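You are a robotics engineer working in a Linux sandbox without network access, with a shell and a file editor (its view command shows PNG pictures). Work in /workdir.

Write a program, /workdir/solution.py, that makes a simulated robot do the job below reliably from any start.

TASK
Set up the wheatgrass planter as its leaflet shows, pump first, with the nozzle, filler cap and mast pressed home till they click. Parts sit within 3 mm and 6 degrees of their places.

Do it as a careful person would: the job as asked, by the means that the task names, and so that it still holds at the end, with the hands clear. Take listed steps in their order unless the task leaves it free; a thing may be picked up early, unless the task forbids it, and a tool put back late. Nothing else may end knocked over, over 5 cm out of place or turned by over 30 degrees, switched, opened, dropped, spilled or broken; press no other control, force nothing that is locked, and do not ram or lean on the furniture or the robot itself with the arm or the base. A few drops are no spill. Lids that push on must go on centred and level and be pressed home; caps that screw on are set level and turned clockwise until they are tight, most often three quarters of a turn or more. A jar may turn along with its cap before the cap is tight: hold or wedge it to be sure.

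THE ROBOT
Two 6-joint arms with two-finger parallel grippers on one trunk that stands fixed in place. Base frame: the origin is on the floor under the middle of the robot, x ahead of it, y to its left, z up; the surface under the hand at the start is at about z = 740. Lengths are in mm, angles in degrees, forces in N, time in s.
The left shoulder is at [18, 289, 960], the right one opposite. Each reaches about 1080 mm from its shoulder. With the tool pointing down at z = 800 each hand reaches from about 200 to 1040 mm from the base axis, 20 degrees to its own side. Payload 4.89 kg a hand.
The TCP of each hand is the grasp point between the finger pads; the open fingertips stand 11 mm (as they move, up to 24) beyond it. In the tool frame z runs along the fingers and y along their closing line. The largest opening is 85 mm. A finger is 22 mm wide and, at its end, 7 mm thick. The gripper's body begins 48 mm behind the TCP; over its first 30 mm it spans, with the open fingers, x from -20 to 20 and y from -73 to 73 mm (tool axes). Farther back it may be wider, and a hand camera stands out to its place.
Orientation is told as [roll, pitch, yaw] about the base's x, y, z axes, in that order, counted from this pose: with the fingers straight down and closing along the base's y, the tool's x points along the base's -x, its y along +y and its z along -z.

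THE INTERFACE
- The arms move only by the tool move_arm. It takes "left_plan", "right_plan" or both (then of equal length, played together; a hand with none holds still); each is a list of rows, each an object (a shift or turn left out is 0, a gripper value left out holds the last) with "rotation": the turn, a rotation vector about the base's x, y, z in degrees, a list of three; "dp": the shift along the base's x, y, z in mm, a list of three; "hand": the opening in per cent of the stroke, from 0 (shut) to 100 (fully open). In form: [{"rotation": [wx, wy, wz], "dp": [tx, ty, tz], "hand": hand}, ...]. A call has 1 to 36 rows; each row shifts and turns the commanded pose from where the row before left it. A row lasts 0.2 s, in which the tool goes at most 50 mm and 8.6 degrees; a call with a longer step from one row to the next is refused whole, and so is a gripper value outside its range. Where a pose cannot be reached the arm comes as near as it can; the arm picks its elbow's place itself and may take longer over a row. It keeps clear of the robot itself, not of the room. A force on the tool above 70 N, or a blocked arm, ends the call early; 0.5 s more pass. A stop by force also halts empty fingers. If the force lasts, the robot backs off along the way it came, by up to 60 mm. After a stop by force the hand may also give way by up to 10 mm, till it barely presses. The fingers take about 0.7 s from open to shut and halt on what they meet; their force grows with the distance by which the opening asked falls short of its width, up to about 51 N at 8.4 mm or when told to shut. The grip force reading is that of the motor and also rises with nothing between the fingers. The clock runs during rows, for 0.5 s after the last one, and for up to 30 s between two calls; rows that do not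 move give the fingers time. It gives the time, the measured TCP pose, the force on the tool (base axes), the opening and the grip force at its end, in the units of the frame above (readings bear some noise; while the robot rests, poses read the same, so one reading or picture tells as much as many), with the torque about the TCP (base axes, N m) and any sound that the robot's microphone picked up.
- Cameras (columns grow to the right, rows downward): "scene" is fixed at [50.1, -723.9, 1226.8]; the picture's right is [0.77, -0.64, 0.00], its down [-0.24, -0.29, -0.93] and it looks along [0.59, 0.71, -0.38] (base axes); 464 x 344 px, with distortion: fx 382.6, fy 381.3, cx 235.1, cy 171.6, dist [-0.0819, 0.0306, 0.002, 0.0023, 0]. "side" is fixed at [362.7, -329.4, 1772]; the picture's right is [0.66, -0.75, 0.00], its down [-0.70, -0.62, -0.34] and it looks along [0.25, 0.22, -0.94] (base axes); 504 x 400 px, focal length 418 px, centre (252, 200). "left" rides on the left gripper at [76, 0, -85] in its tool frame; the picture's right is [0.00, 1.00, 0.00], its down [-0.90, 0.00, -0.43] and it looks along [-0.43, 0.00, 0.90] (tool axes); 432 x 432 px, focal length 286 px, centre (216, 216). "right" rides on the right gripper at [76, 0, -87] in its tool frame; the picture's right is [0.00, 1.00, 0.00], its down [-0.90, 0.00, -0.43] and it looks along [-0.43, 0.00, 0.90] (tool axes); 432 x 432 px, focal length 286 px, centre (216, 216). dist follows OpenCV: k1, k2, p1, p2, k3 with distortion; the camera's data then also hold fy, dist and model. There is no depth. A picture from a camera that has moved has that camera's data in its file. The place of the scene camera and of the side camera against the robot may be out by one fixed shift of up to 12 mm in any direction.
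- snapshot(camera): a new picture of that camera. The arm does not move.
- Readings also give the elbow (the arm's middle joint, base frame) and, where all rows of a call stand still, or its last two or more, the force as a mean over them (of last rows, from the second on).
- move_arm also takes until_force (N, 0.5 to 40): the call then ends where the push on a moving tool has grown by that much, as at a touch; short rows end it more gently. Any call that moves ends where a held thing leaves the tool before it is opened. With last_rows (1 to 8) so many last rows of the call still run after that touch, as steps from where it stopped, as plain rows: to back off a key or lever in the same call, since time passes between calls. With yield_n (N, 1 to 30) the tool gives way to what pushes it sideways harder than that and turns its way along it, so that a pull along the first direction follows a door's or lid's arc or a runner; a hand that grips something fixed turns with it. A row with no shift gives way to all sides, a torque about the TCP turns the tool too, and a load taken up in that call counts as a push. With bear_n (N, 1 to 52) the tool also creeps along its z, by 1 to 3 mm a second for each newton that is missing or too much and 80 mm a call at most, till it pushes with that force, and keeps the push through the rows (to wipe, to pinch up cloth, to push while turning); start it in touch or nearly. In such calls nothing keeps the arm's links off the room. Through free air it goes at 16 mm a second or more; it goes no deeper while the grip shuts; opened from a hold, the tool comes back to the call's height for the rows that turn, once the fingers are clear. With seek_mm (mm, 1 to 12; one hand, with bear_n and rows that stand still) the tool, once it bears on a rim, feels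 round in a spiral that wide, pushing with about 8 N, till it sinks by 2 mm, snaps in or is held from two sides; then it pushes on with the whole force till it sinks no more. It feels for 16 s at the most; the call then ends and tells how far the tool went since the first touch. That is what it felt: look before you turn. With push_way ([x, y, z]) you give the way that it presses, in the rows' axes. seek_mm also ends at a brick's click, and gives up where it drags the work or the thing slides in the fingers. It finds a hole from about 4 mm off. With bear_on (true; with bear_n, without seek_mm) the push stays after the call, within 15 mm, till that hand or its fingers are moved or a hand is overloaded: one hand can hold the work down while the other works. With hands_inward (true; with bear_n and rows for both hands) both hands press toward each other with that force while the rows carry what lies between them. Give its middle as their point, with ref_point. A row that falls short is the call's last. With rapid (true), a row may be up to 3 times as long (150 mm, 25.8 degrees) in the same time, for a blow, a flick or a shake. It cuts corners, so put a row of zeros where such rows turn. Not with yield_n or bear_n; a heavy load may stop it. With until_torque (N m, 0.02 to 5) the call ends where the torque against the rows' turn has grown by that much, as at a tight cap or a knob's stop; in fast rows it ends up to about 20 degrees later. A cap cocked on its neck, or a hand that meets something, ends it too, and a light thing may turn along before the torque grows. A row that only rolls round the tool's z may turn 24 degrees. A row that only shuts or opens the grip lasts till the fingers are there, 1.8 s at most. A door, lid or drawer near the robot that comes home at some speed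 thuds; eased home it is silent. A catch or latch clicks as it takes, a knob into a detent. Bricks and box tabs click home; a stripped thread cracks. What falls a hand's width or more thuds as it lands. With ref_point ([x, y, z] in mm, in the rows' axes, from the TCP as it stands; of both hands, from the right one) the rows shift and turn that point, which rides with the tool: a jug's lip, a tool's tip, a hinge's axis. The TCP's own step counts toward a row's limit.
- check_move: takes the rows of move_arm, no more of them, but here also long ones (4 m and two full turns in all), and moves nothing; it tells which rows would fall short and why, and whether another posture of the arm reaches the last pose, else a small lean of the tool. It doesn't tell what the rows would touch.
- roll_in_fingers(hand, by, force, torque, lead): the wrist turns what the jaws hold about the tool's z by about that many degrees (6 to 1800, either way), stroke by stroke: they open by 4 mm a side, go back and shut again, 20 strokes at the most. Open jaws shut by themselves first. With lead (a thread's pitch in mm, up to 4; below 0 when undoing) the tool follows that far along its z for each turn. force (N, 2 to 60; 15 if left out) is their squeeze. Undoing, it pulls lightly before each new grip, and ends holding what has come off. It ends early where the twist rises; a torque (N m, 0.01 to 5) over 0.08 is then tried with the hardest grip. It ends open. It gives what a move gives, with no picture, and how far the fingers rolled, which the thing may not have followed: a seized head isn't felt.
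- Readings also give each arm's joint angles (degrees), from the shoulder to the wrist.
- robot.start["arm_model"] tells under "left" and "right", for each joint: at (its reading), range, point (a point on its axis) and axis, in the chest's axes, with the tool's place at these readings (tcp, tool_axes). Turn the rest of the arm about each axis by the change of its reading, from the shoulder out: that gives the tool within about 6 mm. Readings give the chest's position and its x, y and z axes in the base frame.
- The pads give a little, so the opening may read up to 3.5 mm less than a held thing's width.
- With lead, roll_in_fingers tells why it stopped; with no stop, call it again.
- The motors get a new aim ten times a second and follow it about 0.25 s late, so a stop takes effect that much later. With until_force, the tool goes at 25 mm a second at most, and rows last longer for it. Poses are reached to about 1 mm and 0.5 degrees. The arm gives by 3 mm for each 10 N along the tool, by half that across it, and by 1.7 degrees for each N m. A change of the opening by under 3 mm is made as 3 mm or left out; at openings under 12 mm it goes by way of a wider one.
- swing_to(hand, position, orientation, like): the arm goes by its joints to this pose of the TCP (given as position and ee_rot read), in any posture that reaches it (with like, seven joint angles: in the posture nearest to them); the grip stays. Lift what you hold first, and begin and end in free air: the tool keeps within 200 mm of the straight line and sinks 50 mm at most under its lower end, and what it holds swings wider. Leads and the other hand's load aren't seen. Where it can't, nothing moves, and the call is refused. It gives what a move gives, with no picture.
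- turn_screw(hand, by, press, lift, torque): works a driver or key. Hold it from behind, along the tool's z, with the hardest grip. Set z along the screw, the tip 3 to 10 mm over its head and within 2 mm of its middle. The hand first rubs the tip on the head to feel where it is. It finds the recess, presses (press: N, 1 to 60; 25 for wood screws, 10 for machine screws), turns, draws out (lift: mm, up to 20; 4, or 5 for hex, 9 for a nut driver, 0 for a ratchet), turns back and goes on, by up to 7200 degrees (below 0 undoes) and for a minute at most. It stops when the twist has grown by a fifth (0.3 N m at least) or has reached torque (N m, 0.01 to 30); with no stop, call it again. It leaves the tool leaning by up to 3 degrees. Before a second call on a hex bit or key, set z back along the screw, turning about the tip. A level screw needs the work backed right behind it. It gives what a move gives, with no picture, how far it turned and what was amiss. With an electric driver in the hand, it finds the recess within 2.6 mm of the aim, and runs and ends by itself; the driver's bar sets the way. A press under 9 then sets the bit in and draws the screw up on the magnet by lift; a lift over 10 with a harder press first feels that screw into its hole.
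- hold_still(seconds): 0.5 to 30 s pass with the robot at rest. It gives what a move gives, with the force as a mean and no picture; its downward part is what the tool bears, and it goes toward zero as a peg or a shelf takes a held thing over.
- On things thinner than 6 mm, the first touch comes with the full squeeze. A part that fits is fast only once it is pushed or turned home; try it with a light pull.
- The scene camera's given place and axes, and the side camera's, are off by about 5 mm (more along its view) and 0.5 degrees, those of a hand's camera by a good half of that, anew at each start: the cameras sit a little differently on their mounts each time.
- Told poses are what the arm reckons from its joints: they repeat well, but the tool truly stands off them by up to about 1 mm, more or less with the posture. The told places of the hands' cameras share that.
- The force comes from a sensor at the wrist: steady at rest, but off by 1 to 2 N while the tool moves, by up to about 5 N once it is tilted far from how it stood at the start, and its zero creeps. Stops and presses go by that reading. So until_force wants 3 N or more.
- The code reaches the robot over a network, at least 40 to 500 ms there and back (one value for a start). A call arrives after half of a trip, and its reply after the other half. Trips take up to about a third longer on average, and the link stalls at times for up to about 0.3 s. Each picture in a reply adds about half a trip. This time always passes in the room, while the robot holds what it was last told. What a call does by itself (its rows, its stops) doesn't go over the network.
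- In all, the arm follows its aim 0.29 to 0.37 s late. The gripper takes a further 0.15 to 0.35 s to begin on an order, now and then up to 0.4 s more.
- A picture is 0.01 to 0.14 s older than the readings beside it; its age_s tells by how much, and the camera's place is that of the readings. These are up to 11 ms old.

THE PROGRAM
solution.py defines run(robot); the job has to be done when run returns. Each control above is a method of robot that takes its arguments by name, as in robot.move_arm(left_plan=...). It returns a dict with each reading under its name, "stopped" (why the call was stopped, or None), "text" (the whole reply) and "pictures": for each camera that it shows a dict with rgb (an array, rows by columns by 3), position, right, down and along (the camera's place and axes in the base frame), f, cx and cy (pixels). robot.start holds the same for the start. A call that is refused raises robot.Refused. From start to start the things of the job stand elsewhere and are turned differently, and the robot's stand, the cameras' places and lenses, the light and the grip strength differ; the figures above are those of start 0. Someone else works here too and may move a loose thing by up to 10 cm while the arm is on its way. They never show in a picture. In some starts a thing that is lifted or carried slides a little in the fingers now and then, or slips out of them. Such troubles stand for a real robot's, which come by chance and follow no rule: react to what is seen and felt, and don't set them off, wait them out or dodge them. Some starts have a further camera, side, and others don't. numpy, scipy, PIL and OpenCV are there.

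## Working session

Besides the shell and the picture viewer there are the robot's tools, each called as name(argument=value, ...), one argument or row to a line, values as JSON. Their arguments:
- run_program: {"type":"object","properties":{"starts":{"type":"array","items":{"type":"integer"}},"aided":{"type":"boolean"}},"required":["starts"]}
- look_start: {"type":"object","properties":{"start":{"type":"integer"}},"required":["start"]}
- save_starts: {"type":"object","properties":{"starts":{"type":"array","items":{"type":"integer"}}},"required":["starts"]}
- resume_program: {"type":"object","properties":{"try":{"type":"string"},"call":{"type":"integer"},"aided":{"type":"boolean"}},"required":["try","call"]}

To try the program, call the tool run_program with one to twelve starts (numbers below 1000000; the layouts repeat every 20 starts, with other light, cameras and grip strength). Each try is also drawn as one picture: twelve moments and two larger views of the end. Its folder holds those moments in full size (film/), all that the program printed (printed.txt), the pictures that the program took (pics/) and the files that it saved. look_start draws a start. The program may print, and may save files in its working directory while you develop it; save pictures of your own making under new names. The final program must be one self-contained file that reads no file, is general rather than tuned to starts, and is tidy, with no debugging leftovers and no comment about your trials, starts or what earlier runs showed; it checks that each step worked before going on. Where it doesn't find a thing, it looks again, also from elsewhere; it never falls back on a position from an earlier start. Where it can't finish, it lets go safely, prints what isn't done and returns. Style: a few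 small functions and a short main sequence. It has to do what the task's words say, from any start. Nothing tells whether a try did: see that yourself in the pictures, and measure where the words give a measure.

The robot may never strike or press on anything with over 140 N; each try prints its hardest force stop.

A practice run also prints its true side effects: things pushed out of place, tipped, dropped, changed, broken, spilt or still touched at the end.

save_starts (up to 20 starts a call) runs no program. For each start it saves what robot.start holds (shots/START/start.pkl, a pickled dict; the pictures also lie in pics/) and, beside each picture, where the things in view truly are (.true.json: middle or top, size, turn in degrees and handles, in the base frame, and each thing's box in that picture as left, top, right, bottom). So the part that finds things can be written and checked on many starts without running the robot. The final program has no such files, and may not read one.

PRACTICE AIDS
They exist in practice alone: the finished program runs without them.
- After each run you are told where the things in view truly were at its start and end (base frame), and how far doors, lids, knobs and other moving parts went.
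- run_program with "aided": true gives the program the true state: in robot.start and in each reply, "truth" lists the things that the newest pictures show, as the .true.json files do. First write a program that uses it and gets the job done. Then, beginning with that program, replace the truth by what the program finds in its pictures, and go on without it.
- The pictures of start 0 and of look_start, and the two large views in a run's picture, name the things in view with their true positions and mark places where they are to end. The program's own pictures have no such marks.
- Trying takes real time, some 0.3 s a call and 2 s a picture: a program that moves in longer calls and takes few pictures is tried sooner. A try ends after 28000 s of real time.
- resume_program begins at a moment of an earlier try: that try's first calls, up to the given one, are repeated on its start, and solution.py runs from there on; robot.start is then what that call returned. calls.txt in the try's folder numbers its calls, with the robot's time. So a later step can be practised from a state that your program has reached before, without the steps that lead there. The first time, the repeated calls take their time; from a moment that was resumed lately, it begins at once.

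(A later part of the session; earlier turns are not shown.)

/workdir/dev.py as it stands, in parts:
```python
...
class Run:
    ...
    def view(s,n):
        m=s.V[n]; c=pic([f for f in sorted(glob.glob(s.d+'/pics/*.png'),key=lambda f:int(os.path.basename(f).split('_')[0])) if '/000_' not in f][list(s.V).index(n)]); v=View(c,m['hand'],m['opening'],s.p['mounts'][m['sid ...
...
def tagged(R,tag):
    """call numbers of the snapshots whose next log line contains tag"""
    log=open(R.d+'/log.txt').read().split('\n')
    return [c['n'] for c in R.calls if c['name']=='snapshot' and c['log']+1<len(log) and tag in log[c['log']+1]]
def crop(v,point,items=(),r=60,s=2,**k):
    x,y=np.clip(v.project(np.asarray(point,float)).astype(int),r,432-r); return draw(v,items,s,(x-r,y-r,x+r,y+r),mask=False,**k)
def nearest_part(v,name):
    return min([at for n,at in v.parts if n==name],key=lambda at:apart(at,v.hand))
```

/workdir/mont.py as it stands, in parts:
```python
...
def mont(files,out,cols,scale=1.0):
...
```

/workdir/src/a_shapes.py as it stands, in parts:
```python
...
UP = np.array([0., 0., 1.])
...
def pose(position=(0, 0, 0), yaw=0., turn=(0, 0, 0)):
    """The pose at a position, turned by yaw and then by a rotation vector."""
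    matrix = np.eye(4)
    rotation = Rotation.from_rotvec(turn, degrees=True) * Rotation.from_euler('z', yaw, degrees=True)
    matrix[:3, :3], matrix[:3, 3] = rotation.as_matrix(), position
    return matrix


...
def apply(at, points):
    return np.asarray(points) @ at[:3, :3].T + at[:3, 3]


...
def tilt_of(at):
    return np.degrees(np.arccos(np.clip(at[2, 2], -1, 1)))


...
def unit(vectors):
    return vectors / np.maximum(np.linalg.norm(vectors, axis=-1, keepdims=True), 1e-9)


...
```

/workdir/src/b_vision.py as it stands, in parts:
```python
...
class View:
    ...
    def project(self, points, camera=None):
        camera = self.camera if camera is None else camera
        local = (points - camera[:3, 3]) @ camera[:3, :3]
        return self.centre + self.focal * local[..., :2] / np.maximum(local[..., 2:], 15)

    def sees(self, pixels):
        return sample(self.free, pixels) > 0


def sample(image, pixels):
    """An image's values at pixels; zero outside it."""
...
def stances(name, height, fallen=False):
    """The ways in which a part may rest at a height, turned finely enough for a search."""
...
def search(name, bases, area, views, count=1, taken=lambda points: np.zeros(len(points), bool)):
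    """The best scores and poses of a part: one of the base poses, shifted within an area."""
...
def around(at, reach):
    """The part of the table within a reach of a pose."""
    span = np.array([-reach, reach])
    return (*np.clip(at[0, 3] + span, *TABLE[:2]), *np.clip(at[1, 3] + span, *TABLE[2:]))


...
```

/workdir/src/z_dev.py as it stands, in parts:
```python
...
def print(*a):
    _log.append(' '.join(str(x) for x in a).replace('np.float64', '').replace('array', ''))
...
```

```bash
cd /workdir && cat t5.py t1.py dev.py ed.py fl.py sv.py cs.py; ls
```

```text
from t1 import *
class Fake:
    def __init__(s,R):
        import pickle; s.start=pickle.load(open(glob.glob('shots/*/start.pkl')[0],'rb'))
for r,n,name in (('028_start26',129,'nozzle'),('028_start26',542,'pod'),('028_start27',818,'cap')):
    R=Run(r); v=R.view(n); room=roomof(R,v); job=Job(Fake(R)); job.room=room; arm=job.arms[R.V[n]['side']=='right']; job.arm=arm
    part=min([p for p in room.loose if p.name==name],key=lambda p:apart(p.at,v.hand))
    t=time.time(); O=job.options(part,arm); print(r,name,'%.1fs'%(time.time()-t),len(O),[(round(c,2),round(tilt_of(a)),askew(part.under(np.linalg.inv(a)))) for c,a,w,o in O[:6]])
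    c,at,w,o=O[0]; arm.at=arm.aim=at; arm.opening=w; arm.load=part.under(np.linalg.inv(at)); room.loose.remove(part)
    arm.confirms=lambda at:True; job.travel=lambda *a:0; arm.lower=arm.open_to=arm.rise=lambda *a:0
    t=time.time(); p=Part(name,job.set_aside()); print('%.1fs'%(time.time()-t),[(round(c,2),round(tilt_of(a))) for c,a,w,o in job.options(p,arm)[:3]])
from dev import *
def roomof(R,v):
    room=Room(); room.table=R.p['table']; room.clutter=R.p['clutter']; P=[Part(n,at) for n,at in v.parts]; room.tank=P[0].at
    for p in P[1:]:
        if p.name not in('leaflet',) and (room.within(p.at[:3,3]) or p.name in('mast','hood') and p.at[2,3]>room.table+20) and tilt_of(p.at)<1 and any(p.name==n and np.linalg.norm(apply(room.tank,s)-p.at[:3,3])<.5 for n,s in STEPS): room.fitted.append(p.under(np.linalg.inv(room.tank)))
        else: room.loose.append(p)
    return room
if __name__=='__main__':
    R=Run('022_start77'); V=[R.view(n) for n in (318,320)]; room=roomof(R,V[0]); job=Job.__new__(Job); job.room=room
    t=time.time(); p=room.spot('mast',around(pose((721,246,0)),160),V); print(time.time()-t)
    t=time.time(); print(job.refind(p,R.view(324)),p.at.round(2),time.time()-t)
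    print(search('mast',stances('mast',room.table,True),around(pose(p.points().mean(0)),162),V+[R.view(324)],3))
    print('empty holder'); room.spot('mast',around(pose((721,246,0)),160),[R.view(n) for n in (565,567)])
    R=Run('022_start41'); V=[R.view(n) for n in (233,235)]; room=roomof(R,V[0])
    t=time.time(); p=room.spot('dome',around(pose((612,238,0)),160),V); print(time.time()-t)
    p=room.spot('dome',around(room.tank,240),[R.view(n) for n in (274,276,278,267)]); print(time.time()-t)
    for r in ('019_start20','019_start31','019_start35','019_start36'):
        R=Run(r); log=open(R.d+'/log.txt').read().split('\n'); i=[k for k,l in enumerate(log) if l.startswith('mast (test')][0]
        j=[k for k,l in enumerate(log) if k>i and 'dropped' in l][0]; ns=[int(x.split()[1]) for x in log[j:j+4] if '[pic' in x][:2]
        V=[R.view(n) for n in ns]; room=roomof(R,V[0]); print([l for l in log[j:j+5] if 'spot' in l]); room.spot('mast',around(V[0].hand,220),V)
import glob,json,sys,time,os,numpy as np,cv2
from mont import mont
src=''.join(open(f).read() for f in sorted(glob.glob('/workdir/src/[a-y]_*.py')))
note=print
exec(compile(src,'solution','exec'))
def pic(f):
    f=f.replace('.png','').replace('.json','')
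    c=json.load(open(f+'.json')); c['rgb']=cv2.imread(f+'.png')[:,:,::-1].copy(); return c
def handpose(p,r):
    m=pose(p); m[:3,:3]=Rotation.from_euler('xyz',r,degrees=True).as_matrix(); return m
def view_of(f,w=85,mount=np.zeros(6)):
    c=pic(f); h='left' if 'left' in f else 'right'
    A=np.stack([c['right'],c['down'],c['along']],1)
    B=np.stack([[0,1,0],[.9,0,.43]/np.hypot(.9,.43),[.43,0,-.9]/np.hypot(.9,.43)],1)
    H=np.eye(4); H[:3,:3]=Rotation.from_matrix(A@B.T).as_matrix(); H[:3,3]=np.array(c['position'])-H[:3,:3]@[-76,0,86]
    v=View(c,H,w,mount); v.rgb=c['rgb']; v.name=f; return v
def draw(v,items=(),s=2,box=None,mask=True,reach=None):
    im=cv2.resize(v.rgb[:,:,::-1],None,fx=s,fy=s,interpolation=cv2.INTER_CUBIC)
    if mask:
        cs,_=cv2.findContours(cv2.resize(v.free,None,fx=s,fy=s,interpolation=cv2.INTER_NEAREST),cv2.RETR_LIST,cv2.CHAIN_APPROX_SIMPLE); cv2.drawContours(im,cs,-1,(0,255,255),1)
    for shape,at in items:
        sh=placed(shape,at)
        P=v.project(outline(sh,np.zeros((1,3)),v)[1])
        for u,w in P*s:
            if abs(u)<5000 and abs(w)<5000: cv2.circle(im,(int(u),int(w)),1,(0,0,255),-1)
        if reach:
            for u,w in edges(sh,v,reach)[1]*s: cv2.circle(im,(int(u),int(w)),1,(0,255,0),-1)
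    if box is not None: im=im[max(box[1],0)*s:box[3]*s,max(box[0],0)*s:box[2]*s]
    return im
import pickle
class Run:
    def __init__(s,d):
        s.d=d=glob.glob(f'/workdir/runs/{d}*')[0]; s.calls=json.load(open(d+'/calls.json')); s.p=pickle.load(open(d+'/views.pkl','rb')); s.V={v['n']:v for v in s.p['views']}
    def view(s,n):
        m=s.V[n]; c=pic([f for f in sorted(glob.glob(s.d+'/pics/*.png'),key=lambda f:int(os.path.basename(f).split('_')[0])) if '/000_' not in f][list(s.V).index(n)]); v=View(c,m['hand'],m['opening'],s.p['mounts'][m['side']]); v.rgb=c['rgb']; v.parts=pickle.loads(m['room']); v.truth=s.calls[n-1].get('truth'); v.n=n; return v
def helds(R):
    log=open(R.d+'/log.txt').read().split('\n'); out=[]; name=None; names=[]
    for l in log:
        if l[:1].isalpha() and '(' in l: name=l.split()[0]
        names.append(name)
    for c in R.calls:
        if c['name']=='snapshot' and c['log']+1<len(log) and 'HELD' in log[c['log']+1]:
            out.append((names[c['log']],c['n'],np.array(eval(log[c['log']+1][7:]))))
    return out
def tagged(R,tag):
    """call numbers of the snapshots whose next log line contains tag"""
    log=open(R.d+'/log.txt').read().split('\n')
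    return [c['n'] for c in R.calls if c['name']=='snapshot' and c['log']+1<len(log) and tag in log[c['log']+1]]
def crop(v,point,items=(),r=60,s=2,**k):
    x,y=np.clip(v.project(np.asarray(point,float)).astype(int),r,432-r); return draw(v,items,s,(x-r,y-r,x+r,y+r),mask=False,**k)
def nearest_part(v,name):
    return min([at for n,at in v.parts if n==name],key=lambda at:apart(at,v.hand))
A,B,C,D='src/a_shapes.py','src/b_vision.py','src/c_arm.py','src/d_job.py'
def sub(f,a,b):
    s=open(f).read(); assert s.count(a)==1,(f,s.count(a),a); open(f,'w').write(s.replace(a,b))
"""fl.py RUN [all]: compact logs of the steps that failed in a drop test"""
import sys,re,glob
def steps(r):
    out=[]
    for l in open(glob.glob(f'/workdir/runs/{r}*')[0]+'/log.txt').read().split('\n'):
        m=re.match(r'([a-z]+) (\(.*\))$',l)
        if m:
            if out and out[-1][0]==l: out[-1][1].append('##')
            else: out.append((l,[]))
        elif out: out[-1][1].append(l)
    return out
def short(L):
    o=[];pic=None
    for l in L:
        l=l.strip()
        if l.startswith('[pic'): pic=l.split()[1]; continue
        if l.startswith(('HELD','planter 0.[7-9]','TESTDROP')) or re.match(r'planter (0\.[6-9]|1)',l) or re.match(r'\[\d+ heard thud; stopped None',l): continue
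        l=re.sub(r'\s+',' ',l).replace('((','(').replace('([','[').replace('])',']').replace('[ ','[').replace('., ',' ').replace('.]',']').replace('0.','.').replace('), ',' ').replace('[(','').replace(')]','').replace('; stopped None','').replace('the commanded pose is now the measured one','')
        l=re.sub(r'^spot \w+',f'spot@{pic}',l); l=re.sub(r'^\w+ close',f'cl@{pic}',l); l=re.sub(r'^(touch True|press) \[.* (\S+) ?\]',lambda m:m[1][0]+m[2],l); l=re.sub(r'^held (\S+) (\S+) (\S+)',r'h\2',l)
        o.append(l)
    return '|'.join(o)
if __name__=='__main__':
    import os
    W=int(os.environ.get('W',1300)); pat=os.environ.get('P','FAILED')
    for r in sys.argv[1:]:
        for name,L in steps(r):
            s=name+' '+short(L)
            if re.search(pat,s): print('==',r,s if len(s)<W else s[:W*2//3]+' ..... '+s[-W//3:])
"""sv.py RUN:n ... -> v/a.png, whole pictures, labelled"""
from dev import *
ims=[];Rs={}
for a in sys.argv[1:]:
    r,ns=a.split(':'); R=Rs.setdefault(r,Run(r))
    for n in ns.split(','):
        im=draw(R.view(int(n)),s=1,mask=False); cv2.putText(im,f'{r[-2:]}:{n}',(5,425),0,.6,(0,255,255),2); ims.append(im)
mont(ims,'v/a.png',int(os.environ.get('C',3)),float(os.environ.get('S',1)))
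"""cs.py RUN a-b ... : calls"""
import json,sys,glob,re
C=json.load(open(glob.glob(f'runs/{sys.argv[1]}*')[0]+'/calls.json'))
for a in sys.argv[2:]:
    lo,hi=map(int,(a.split('-')*2)[:2])
    for c in C[lo-1:hi]:
        k=[k for k in c['kw'] if 'plan' in k]
        if not k or c['name']!='move_arm': print(c['n'],c['name']); continue
        s=k[0][:-5]; f=lambda v:' '.join('%.0f'%x for x in v)
        print(c['n'],s[0],*['%s=%s'%(k[:7],v) for k,v in c['kw'].items()],'dp',f(c['dp'][0]),'| at',f(c[s+'_position']),'rot',f(c[s+'_ee_rot']),'w %.1f f %.0f'%(c[s+'_grip_width'],c[s+'_finger_force']),'J',f(c[s+'_joint angles']),'|',re.sub(r'; the commanded.*|\(\w+ hand\)','',str(c.get('stopped') or ''))[:150])
__pycache__
build.sh
c1.py
c2.py
calls.py
cam.py
cand.pkl
cand.py
cs.py
dev.py
dl.sh
ec.py
ed.py
ef.py
eh.py
em.py
es.py
ev.py
fitdev.py
fl.py
hL.npy
lg.sh
lib0.py
m1.py
m2.py
m3.py
mkresume.py
mkset.py
mont.py
odd.sh
pf.py
pics
proto.py
rooms.py
runs
set.pkl
shots
show_truth.py
solution.py
src
src_v1
src_v2
src_v3
src_v4
src_v5
src_v6
src_v7
st.py
start0
sv.py
t1.py
t10.py
t11.py
t12.py
t13.py
t14.py
t15.py
t16.py
t17.py
t18.py
t19.py
t2.py
t20.py
t21.py
t22.py
t23.py
t24.py
t25.py
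t26.py
t27.py
t28.py
t29.py
t3.py
t4.py
t5.py
t6.py
t7.py
t8.py
t9.py
v
```

```bash
cd /workdir && export OMP_NUM_THREADS=1 OPENBLAS_NUM_THREADS=1; python3 cs.py 030_start36 515-532 | cut -c1-260; W=1500 P=FAILED python3 fl.py 030_start36; python3 sv.py 030_start31:95,110
```

```text
515 snapshot
516 check_move
517 l left_pl=18 dp -11 210 0 | at 577 291 930 rot -0 -35 0 w 58.0 f 0 J -1 7 0 135 177 90 -0 | 
518 l left_pl=4 until_f=8 dp 0 0 -120 | at 576 291 810 rot -0 -35 0 w 58.0 f 0 J -1 28 0 138 201 90 -0 | 
519 snapshot
520 l left_pl=1 dp -0 -1 0 | at 576 292 810 rot -0 -35 0 w 58.0 f 0 J -1 29 0 138 201 90 -0 | 
521 l left_pl=10 until_f=5 dp 0 0 -40 | at 577 291 770 rot -0 -35 0 w 58.0 f 0 J -1 36 0 137 208 90 -0 | 
522 l left_pl=1 dp 0 0 0 | at 577 291 770 rot -0 -35 0 w 42.0 f 16 J -1 36 0 137 208 90 -0 | 
523 check_move
524 l left_pl=36 dp -217 -114 24 | at 427 291 794 rot -0 -35 0 w 42.0 f 17 J -1 32 0 160 227 89 -1 | 
525 check_move
526 l left_pl=27 dp -24 -24 40 | at 427 291 799 rot -0 -35 0 w 41.7 f 16 J -1 30 0 160 225 89 -1 | 
527 l left_pl=16 until_f=5 dp 0 0 -60 | at 427 291 770 rot -0 -35 0 w 41.7 f 17 J -1 41 0 159 235 89 -1 | stopped in row 10 : the force on the tool changed by as much as was asked
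528 l left_pl=1 dp 0 0 0 | at 427 291 770 rot -0 -35 0 w 55.9 f 0 J -1 41 0 159 235 89 -1 | 
529 l left_pl=7 dp 0 0 209 | at 427 291 796 rot -0 -35 0 w 55.9 f 0 J -1 31 0 160 226 89 -1 | 
530 l left_pl=22 dp 136 -391 183 | at 427 291 798 rot -0 -35 0 w 85.2 f 0 J -1 31 0 160 225 89 -1 | 
531 l left_pl=7 dp 0 0 181 | at 427 291 798 rot -0 -35 0 w 85.2 f 0 J -1 31 0 160 225 89 -1 | 
532 l left_pl=7 dp 0 0 181 | at 427 291 798 rot -0 -35 0 w 85.2 f 0 J -1 31 0 160 225 89 -1 | 
== 030_start36 pump (-24, 0, 5) plan .24 lean 0|cl@45 1.02 [-.3 .3] 0|dropped at [589. 4. 895]|spot@54 .33 [583 -112 739], 0 (.26 [524 -159 739], 0 (.91 [595 -12 756], 90|##|plan 3.05 lean 15|cl@58 .97 [-.5 -1. ] 90|aside 3.37 [579. -6. 754] 78 0|spot@70 .18 [437 105 757], 90 (.1 [440 126 771], 140 (.94 [577 -2 756], 90|##|plan 1.89 lean 10|cl@73 .8 [-.1 .3] 90|aside 1.43 [373. -22. 752] 90 10|spot@85 .93 [372 -218 752], 90 (.54 [511 -287 752], 90 (.34 [345 -201 752], 90|##|plan 1.10 lean 0|cl@88 .96 [-.3 -.1] 90|aside 1.12 [373. -219. 752] 90 1|spot@99 .99 [373 -218 752], 90 (.58 [509 -289 752], 90 (.43 [343 -225 752], 90|##|plan 1.10 lean 0|cl@102 .97 [-.1 -.1] 90|aside 1.22 [367. -209. 752] 90 1|spot@113 .97 [367 -206 752], 90 (.46 [513 -289 752], 90 (.33 [345 -227 752], 90|##|plan 1.13 lean 0|cl@116 .94 [-.1 -1.1] 90|aside 1.14 [366. -208. 752] 90 0|spot@127 .96 [366 -207 752], 90 (.6 [513 -289 752], 90 (.43 [364 -229 757], 90|##|plan 1.13 lean 0|cl@130 .96 [-.1 -.1] 90|aside 1.30 [354. -298. 752] 90 0|spot@141 .94 [353 -297 752], 90 (.56 [372 -318 752], 90|##|FAILED too many attempts
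== 030_start36 dome (14, 96, 73) plan 1.27 lean 35|cl@519 .8 [-. -.7] 180|aside 1.03 [36. 151. 760] 90 55|SETBACK the left arm did not get where it was sent|aside .90 [406. 268. 760] 90 55|##|FAILED the left arm did not get where it was sent
== 030_start36 float (-32, -64, 32) SETBACK the left arm did not get where it was sent|##|FAILED the left arm did not get where it was sent
== 030_start36 cap (-32, 64, 62) SETBACK the left arm did not get where it was sent|##|FAILED the left arm did not get where it was sent
== 030_start36 mast (69, 0, 27.5) plan .00 lean 0|blocked [427. 291. 798]|SETBACK the left arm did not get where it was sent|##|plan .00 lean 0|blocked [427. 291. 798]|FAILED the left arm did not get where it was sent|result drops 9 failed pump:141 dome:530 float:534 cap:538 mast:544|
```

View /workdir/v/a.png

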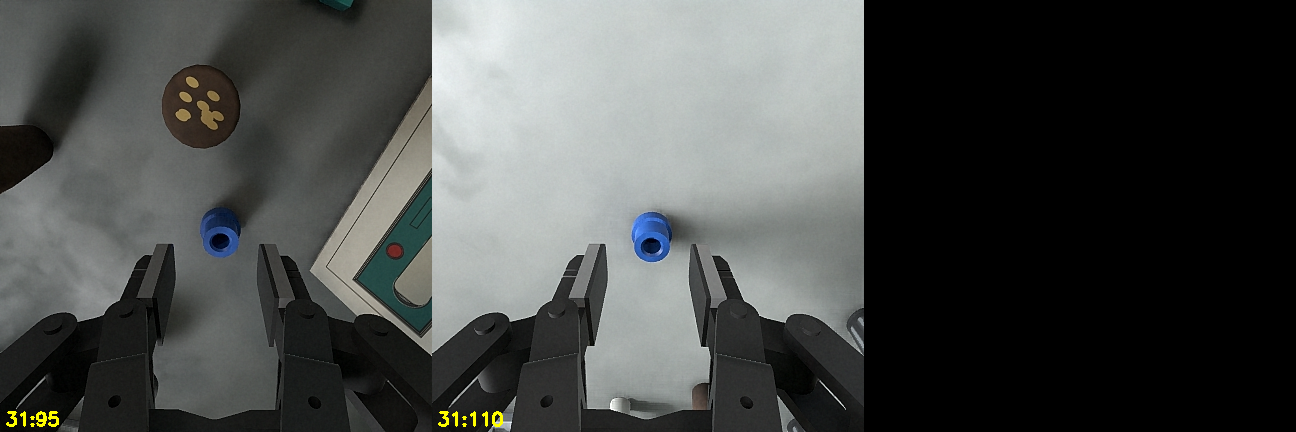

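```bash
cd /workdir && export OMP_NUM_THREADS=1 OPENBLAS_NUM_THREADS=1; cat > t30.py <<'E'
from t1 import *
RING=np.array([apply(pose(yaw=y),(1,0,0)) for y in range(0,360,45)])
def hollow(at,views):
    top=apply(at,UP*10.75)+UP*10.75; c=s=0
    for v in views:
        rim,bore=(v.project(top+r*RING) for r in (6.7,2.2))
        w=v.sees(rim).all()*unit(v.camera[:3,3]-top)[2]**3
        c+=w*(sample(v.image,rim)-sample(v.image,bore))[:,0].mean(); s+=w
    return c/max(s,.3)
ims=[]
for r in ['029_start4%d'%k for k in range(4,10)]+['030_start%d'%k for k in (28,29,31,32,33,34,35,36)]+['028_start%d'%k for k in range(20,28)]:
    try: R=Run(r)
    except Exception: continue
    out=[]
    for n in tagged(R,'nozzle close'):
        v=R.view(n); at=nearest_part(v,'nozzle')
        h=search('nozzle',stances('nozzle',at[2,3] if tilt_of(at)<1 else R.p['table']),around(at,14),[v],1)
        if not h: continue
        out.append('%d t%d s%.2f h%.2f'%(n,tilt_of(at),h[0][0],hollow(h[0][1],[v])))
        im=crop(v,h[0][1][:3,3]+UP*10,r=35,s=2); cv2.putText(im,'%s:%d %.2f'%(r[-2:],n,hollow(h[0][1],[v])),(2,135),0,.45,(0,255,255),1); ims.append(im)
    print(r,out)
mont(ims,'v/a.png',10,1)
E
python3 t30.py
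```

```text
029_start44 ['60 t0 s1.00 h0.02']
029_start45 ['58 t0 s0.98 h0.02']
029_start46 ['60 t0 s1.00 h-0.02']
029_start47 ['57 t0 s1.00 h0.02']
029_start48 ['58 t0 s1.00 h0.00']
029_start49 ['60 t0 s1.00 h0.03']
030_start28 []
030_start29 []
030_start31 ['83 t0 s1.00 h0.03', '95 t0 s0.95 h1.56', '110 t0 s0.88 h0.97', '144 t0 s0.66 h0.99', '175 t0 s0.75 h1.00', '189 t0 s0.84 h0.99', '220 t0 s0.76 h1.00']
030_start32 ['86 t0 s0.97 h0.00']
030_start33 []
030_start34 []
030_start35 []
030_start36 []
028_start20 ['69 t0 s1.00 h0.02', '81 t84 s0.40 h-0.09', '94 t84 s0.58 h-0.19', '108 t84 s0.52 h0.00', '124 t0 s1.00 h0.02']
028_start21 []
028_start22 ['58 t0 s1.00 h0.00']
028_start23 ['61 t0 s1.00 h-0.00', '73 t0 s0.50 h1.48']
028_start24 []
028_start25 ['221 t0 s0.98 h0.03', '234 t84 s0.99 h-0.00', '249 t84 s0.65 h-0.04', '264 t0 s0.98 h0.04']
028_start26 ['60 t0 s1.00 h-0.01', '72 t0 s0.10 h-0.25', '80 t84 s0.47 h-0.02', '93 t84 s0.71 h0.05', '107 t84 s0.54 h0.01', '116 t84 s0.71 h0.07', '129 t84 s0.76 h0.06', '142 t84 s0.69 h0.07', '155 t84 s0.71 h0.06']
028_start27 ['120 t0 s0.98 h0.03', '132 t0 s1.00 h-0.01']
```

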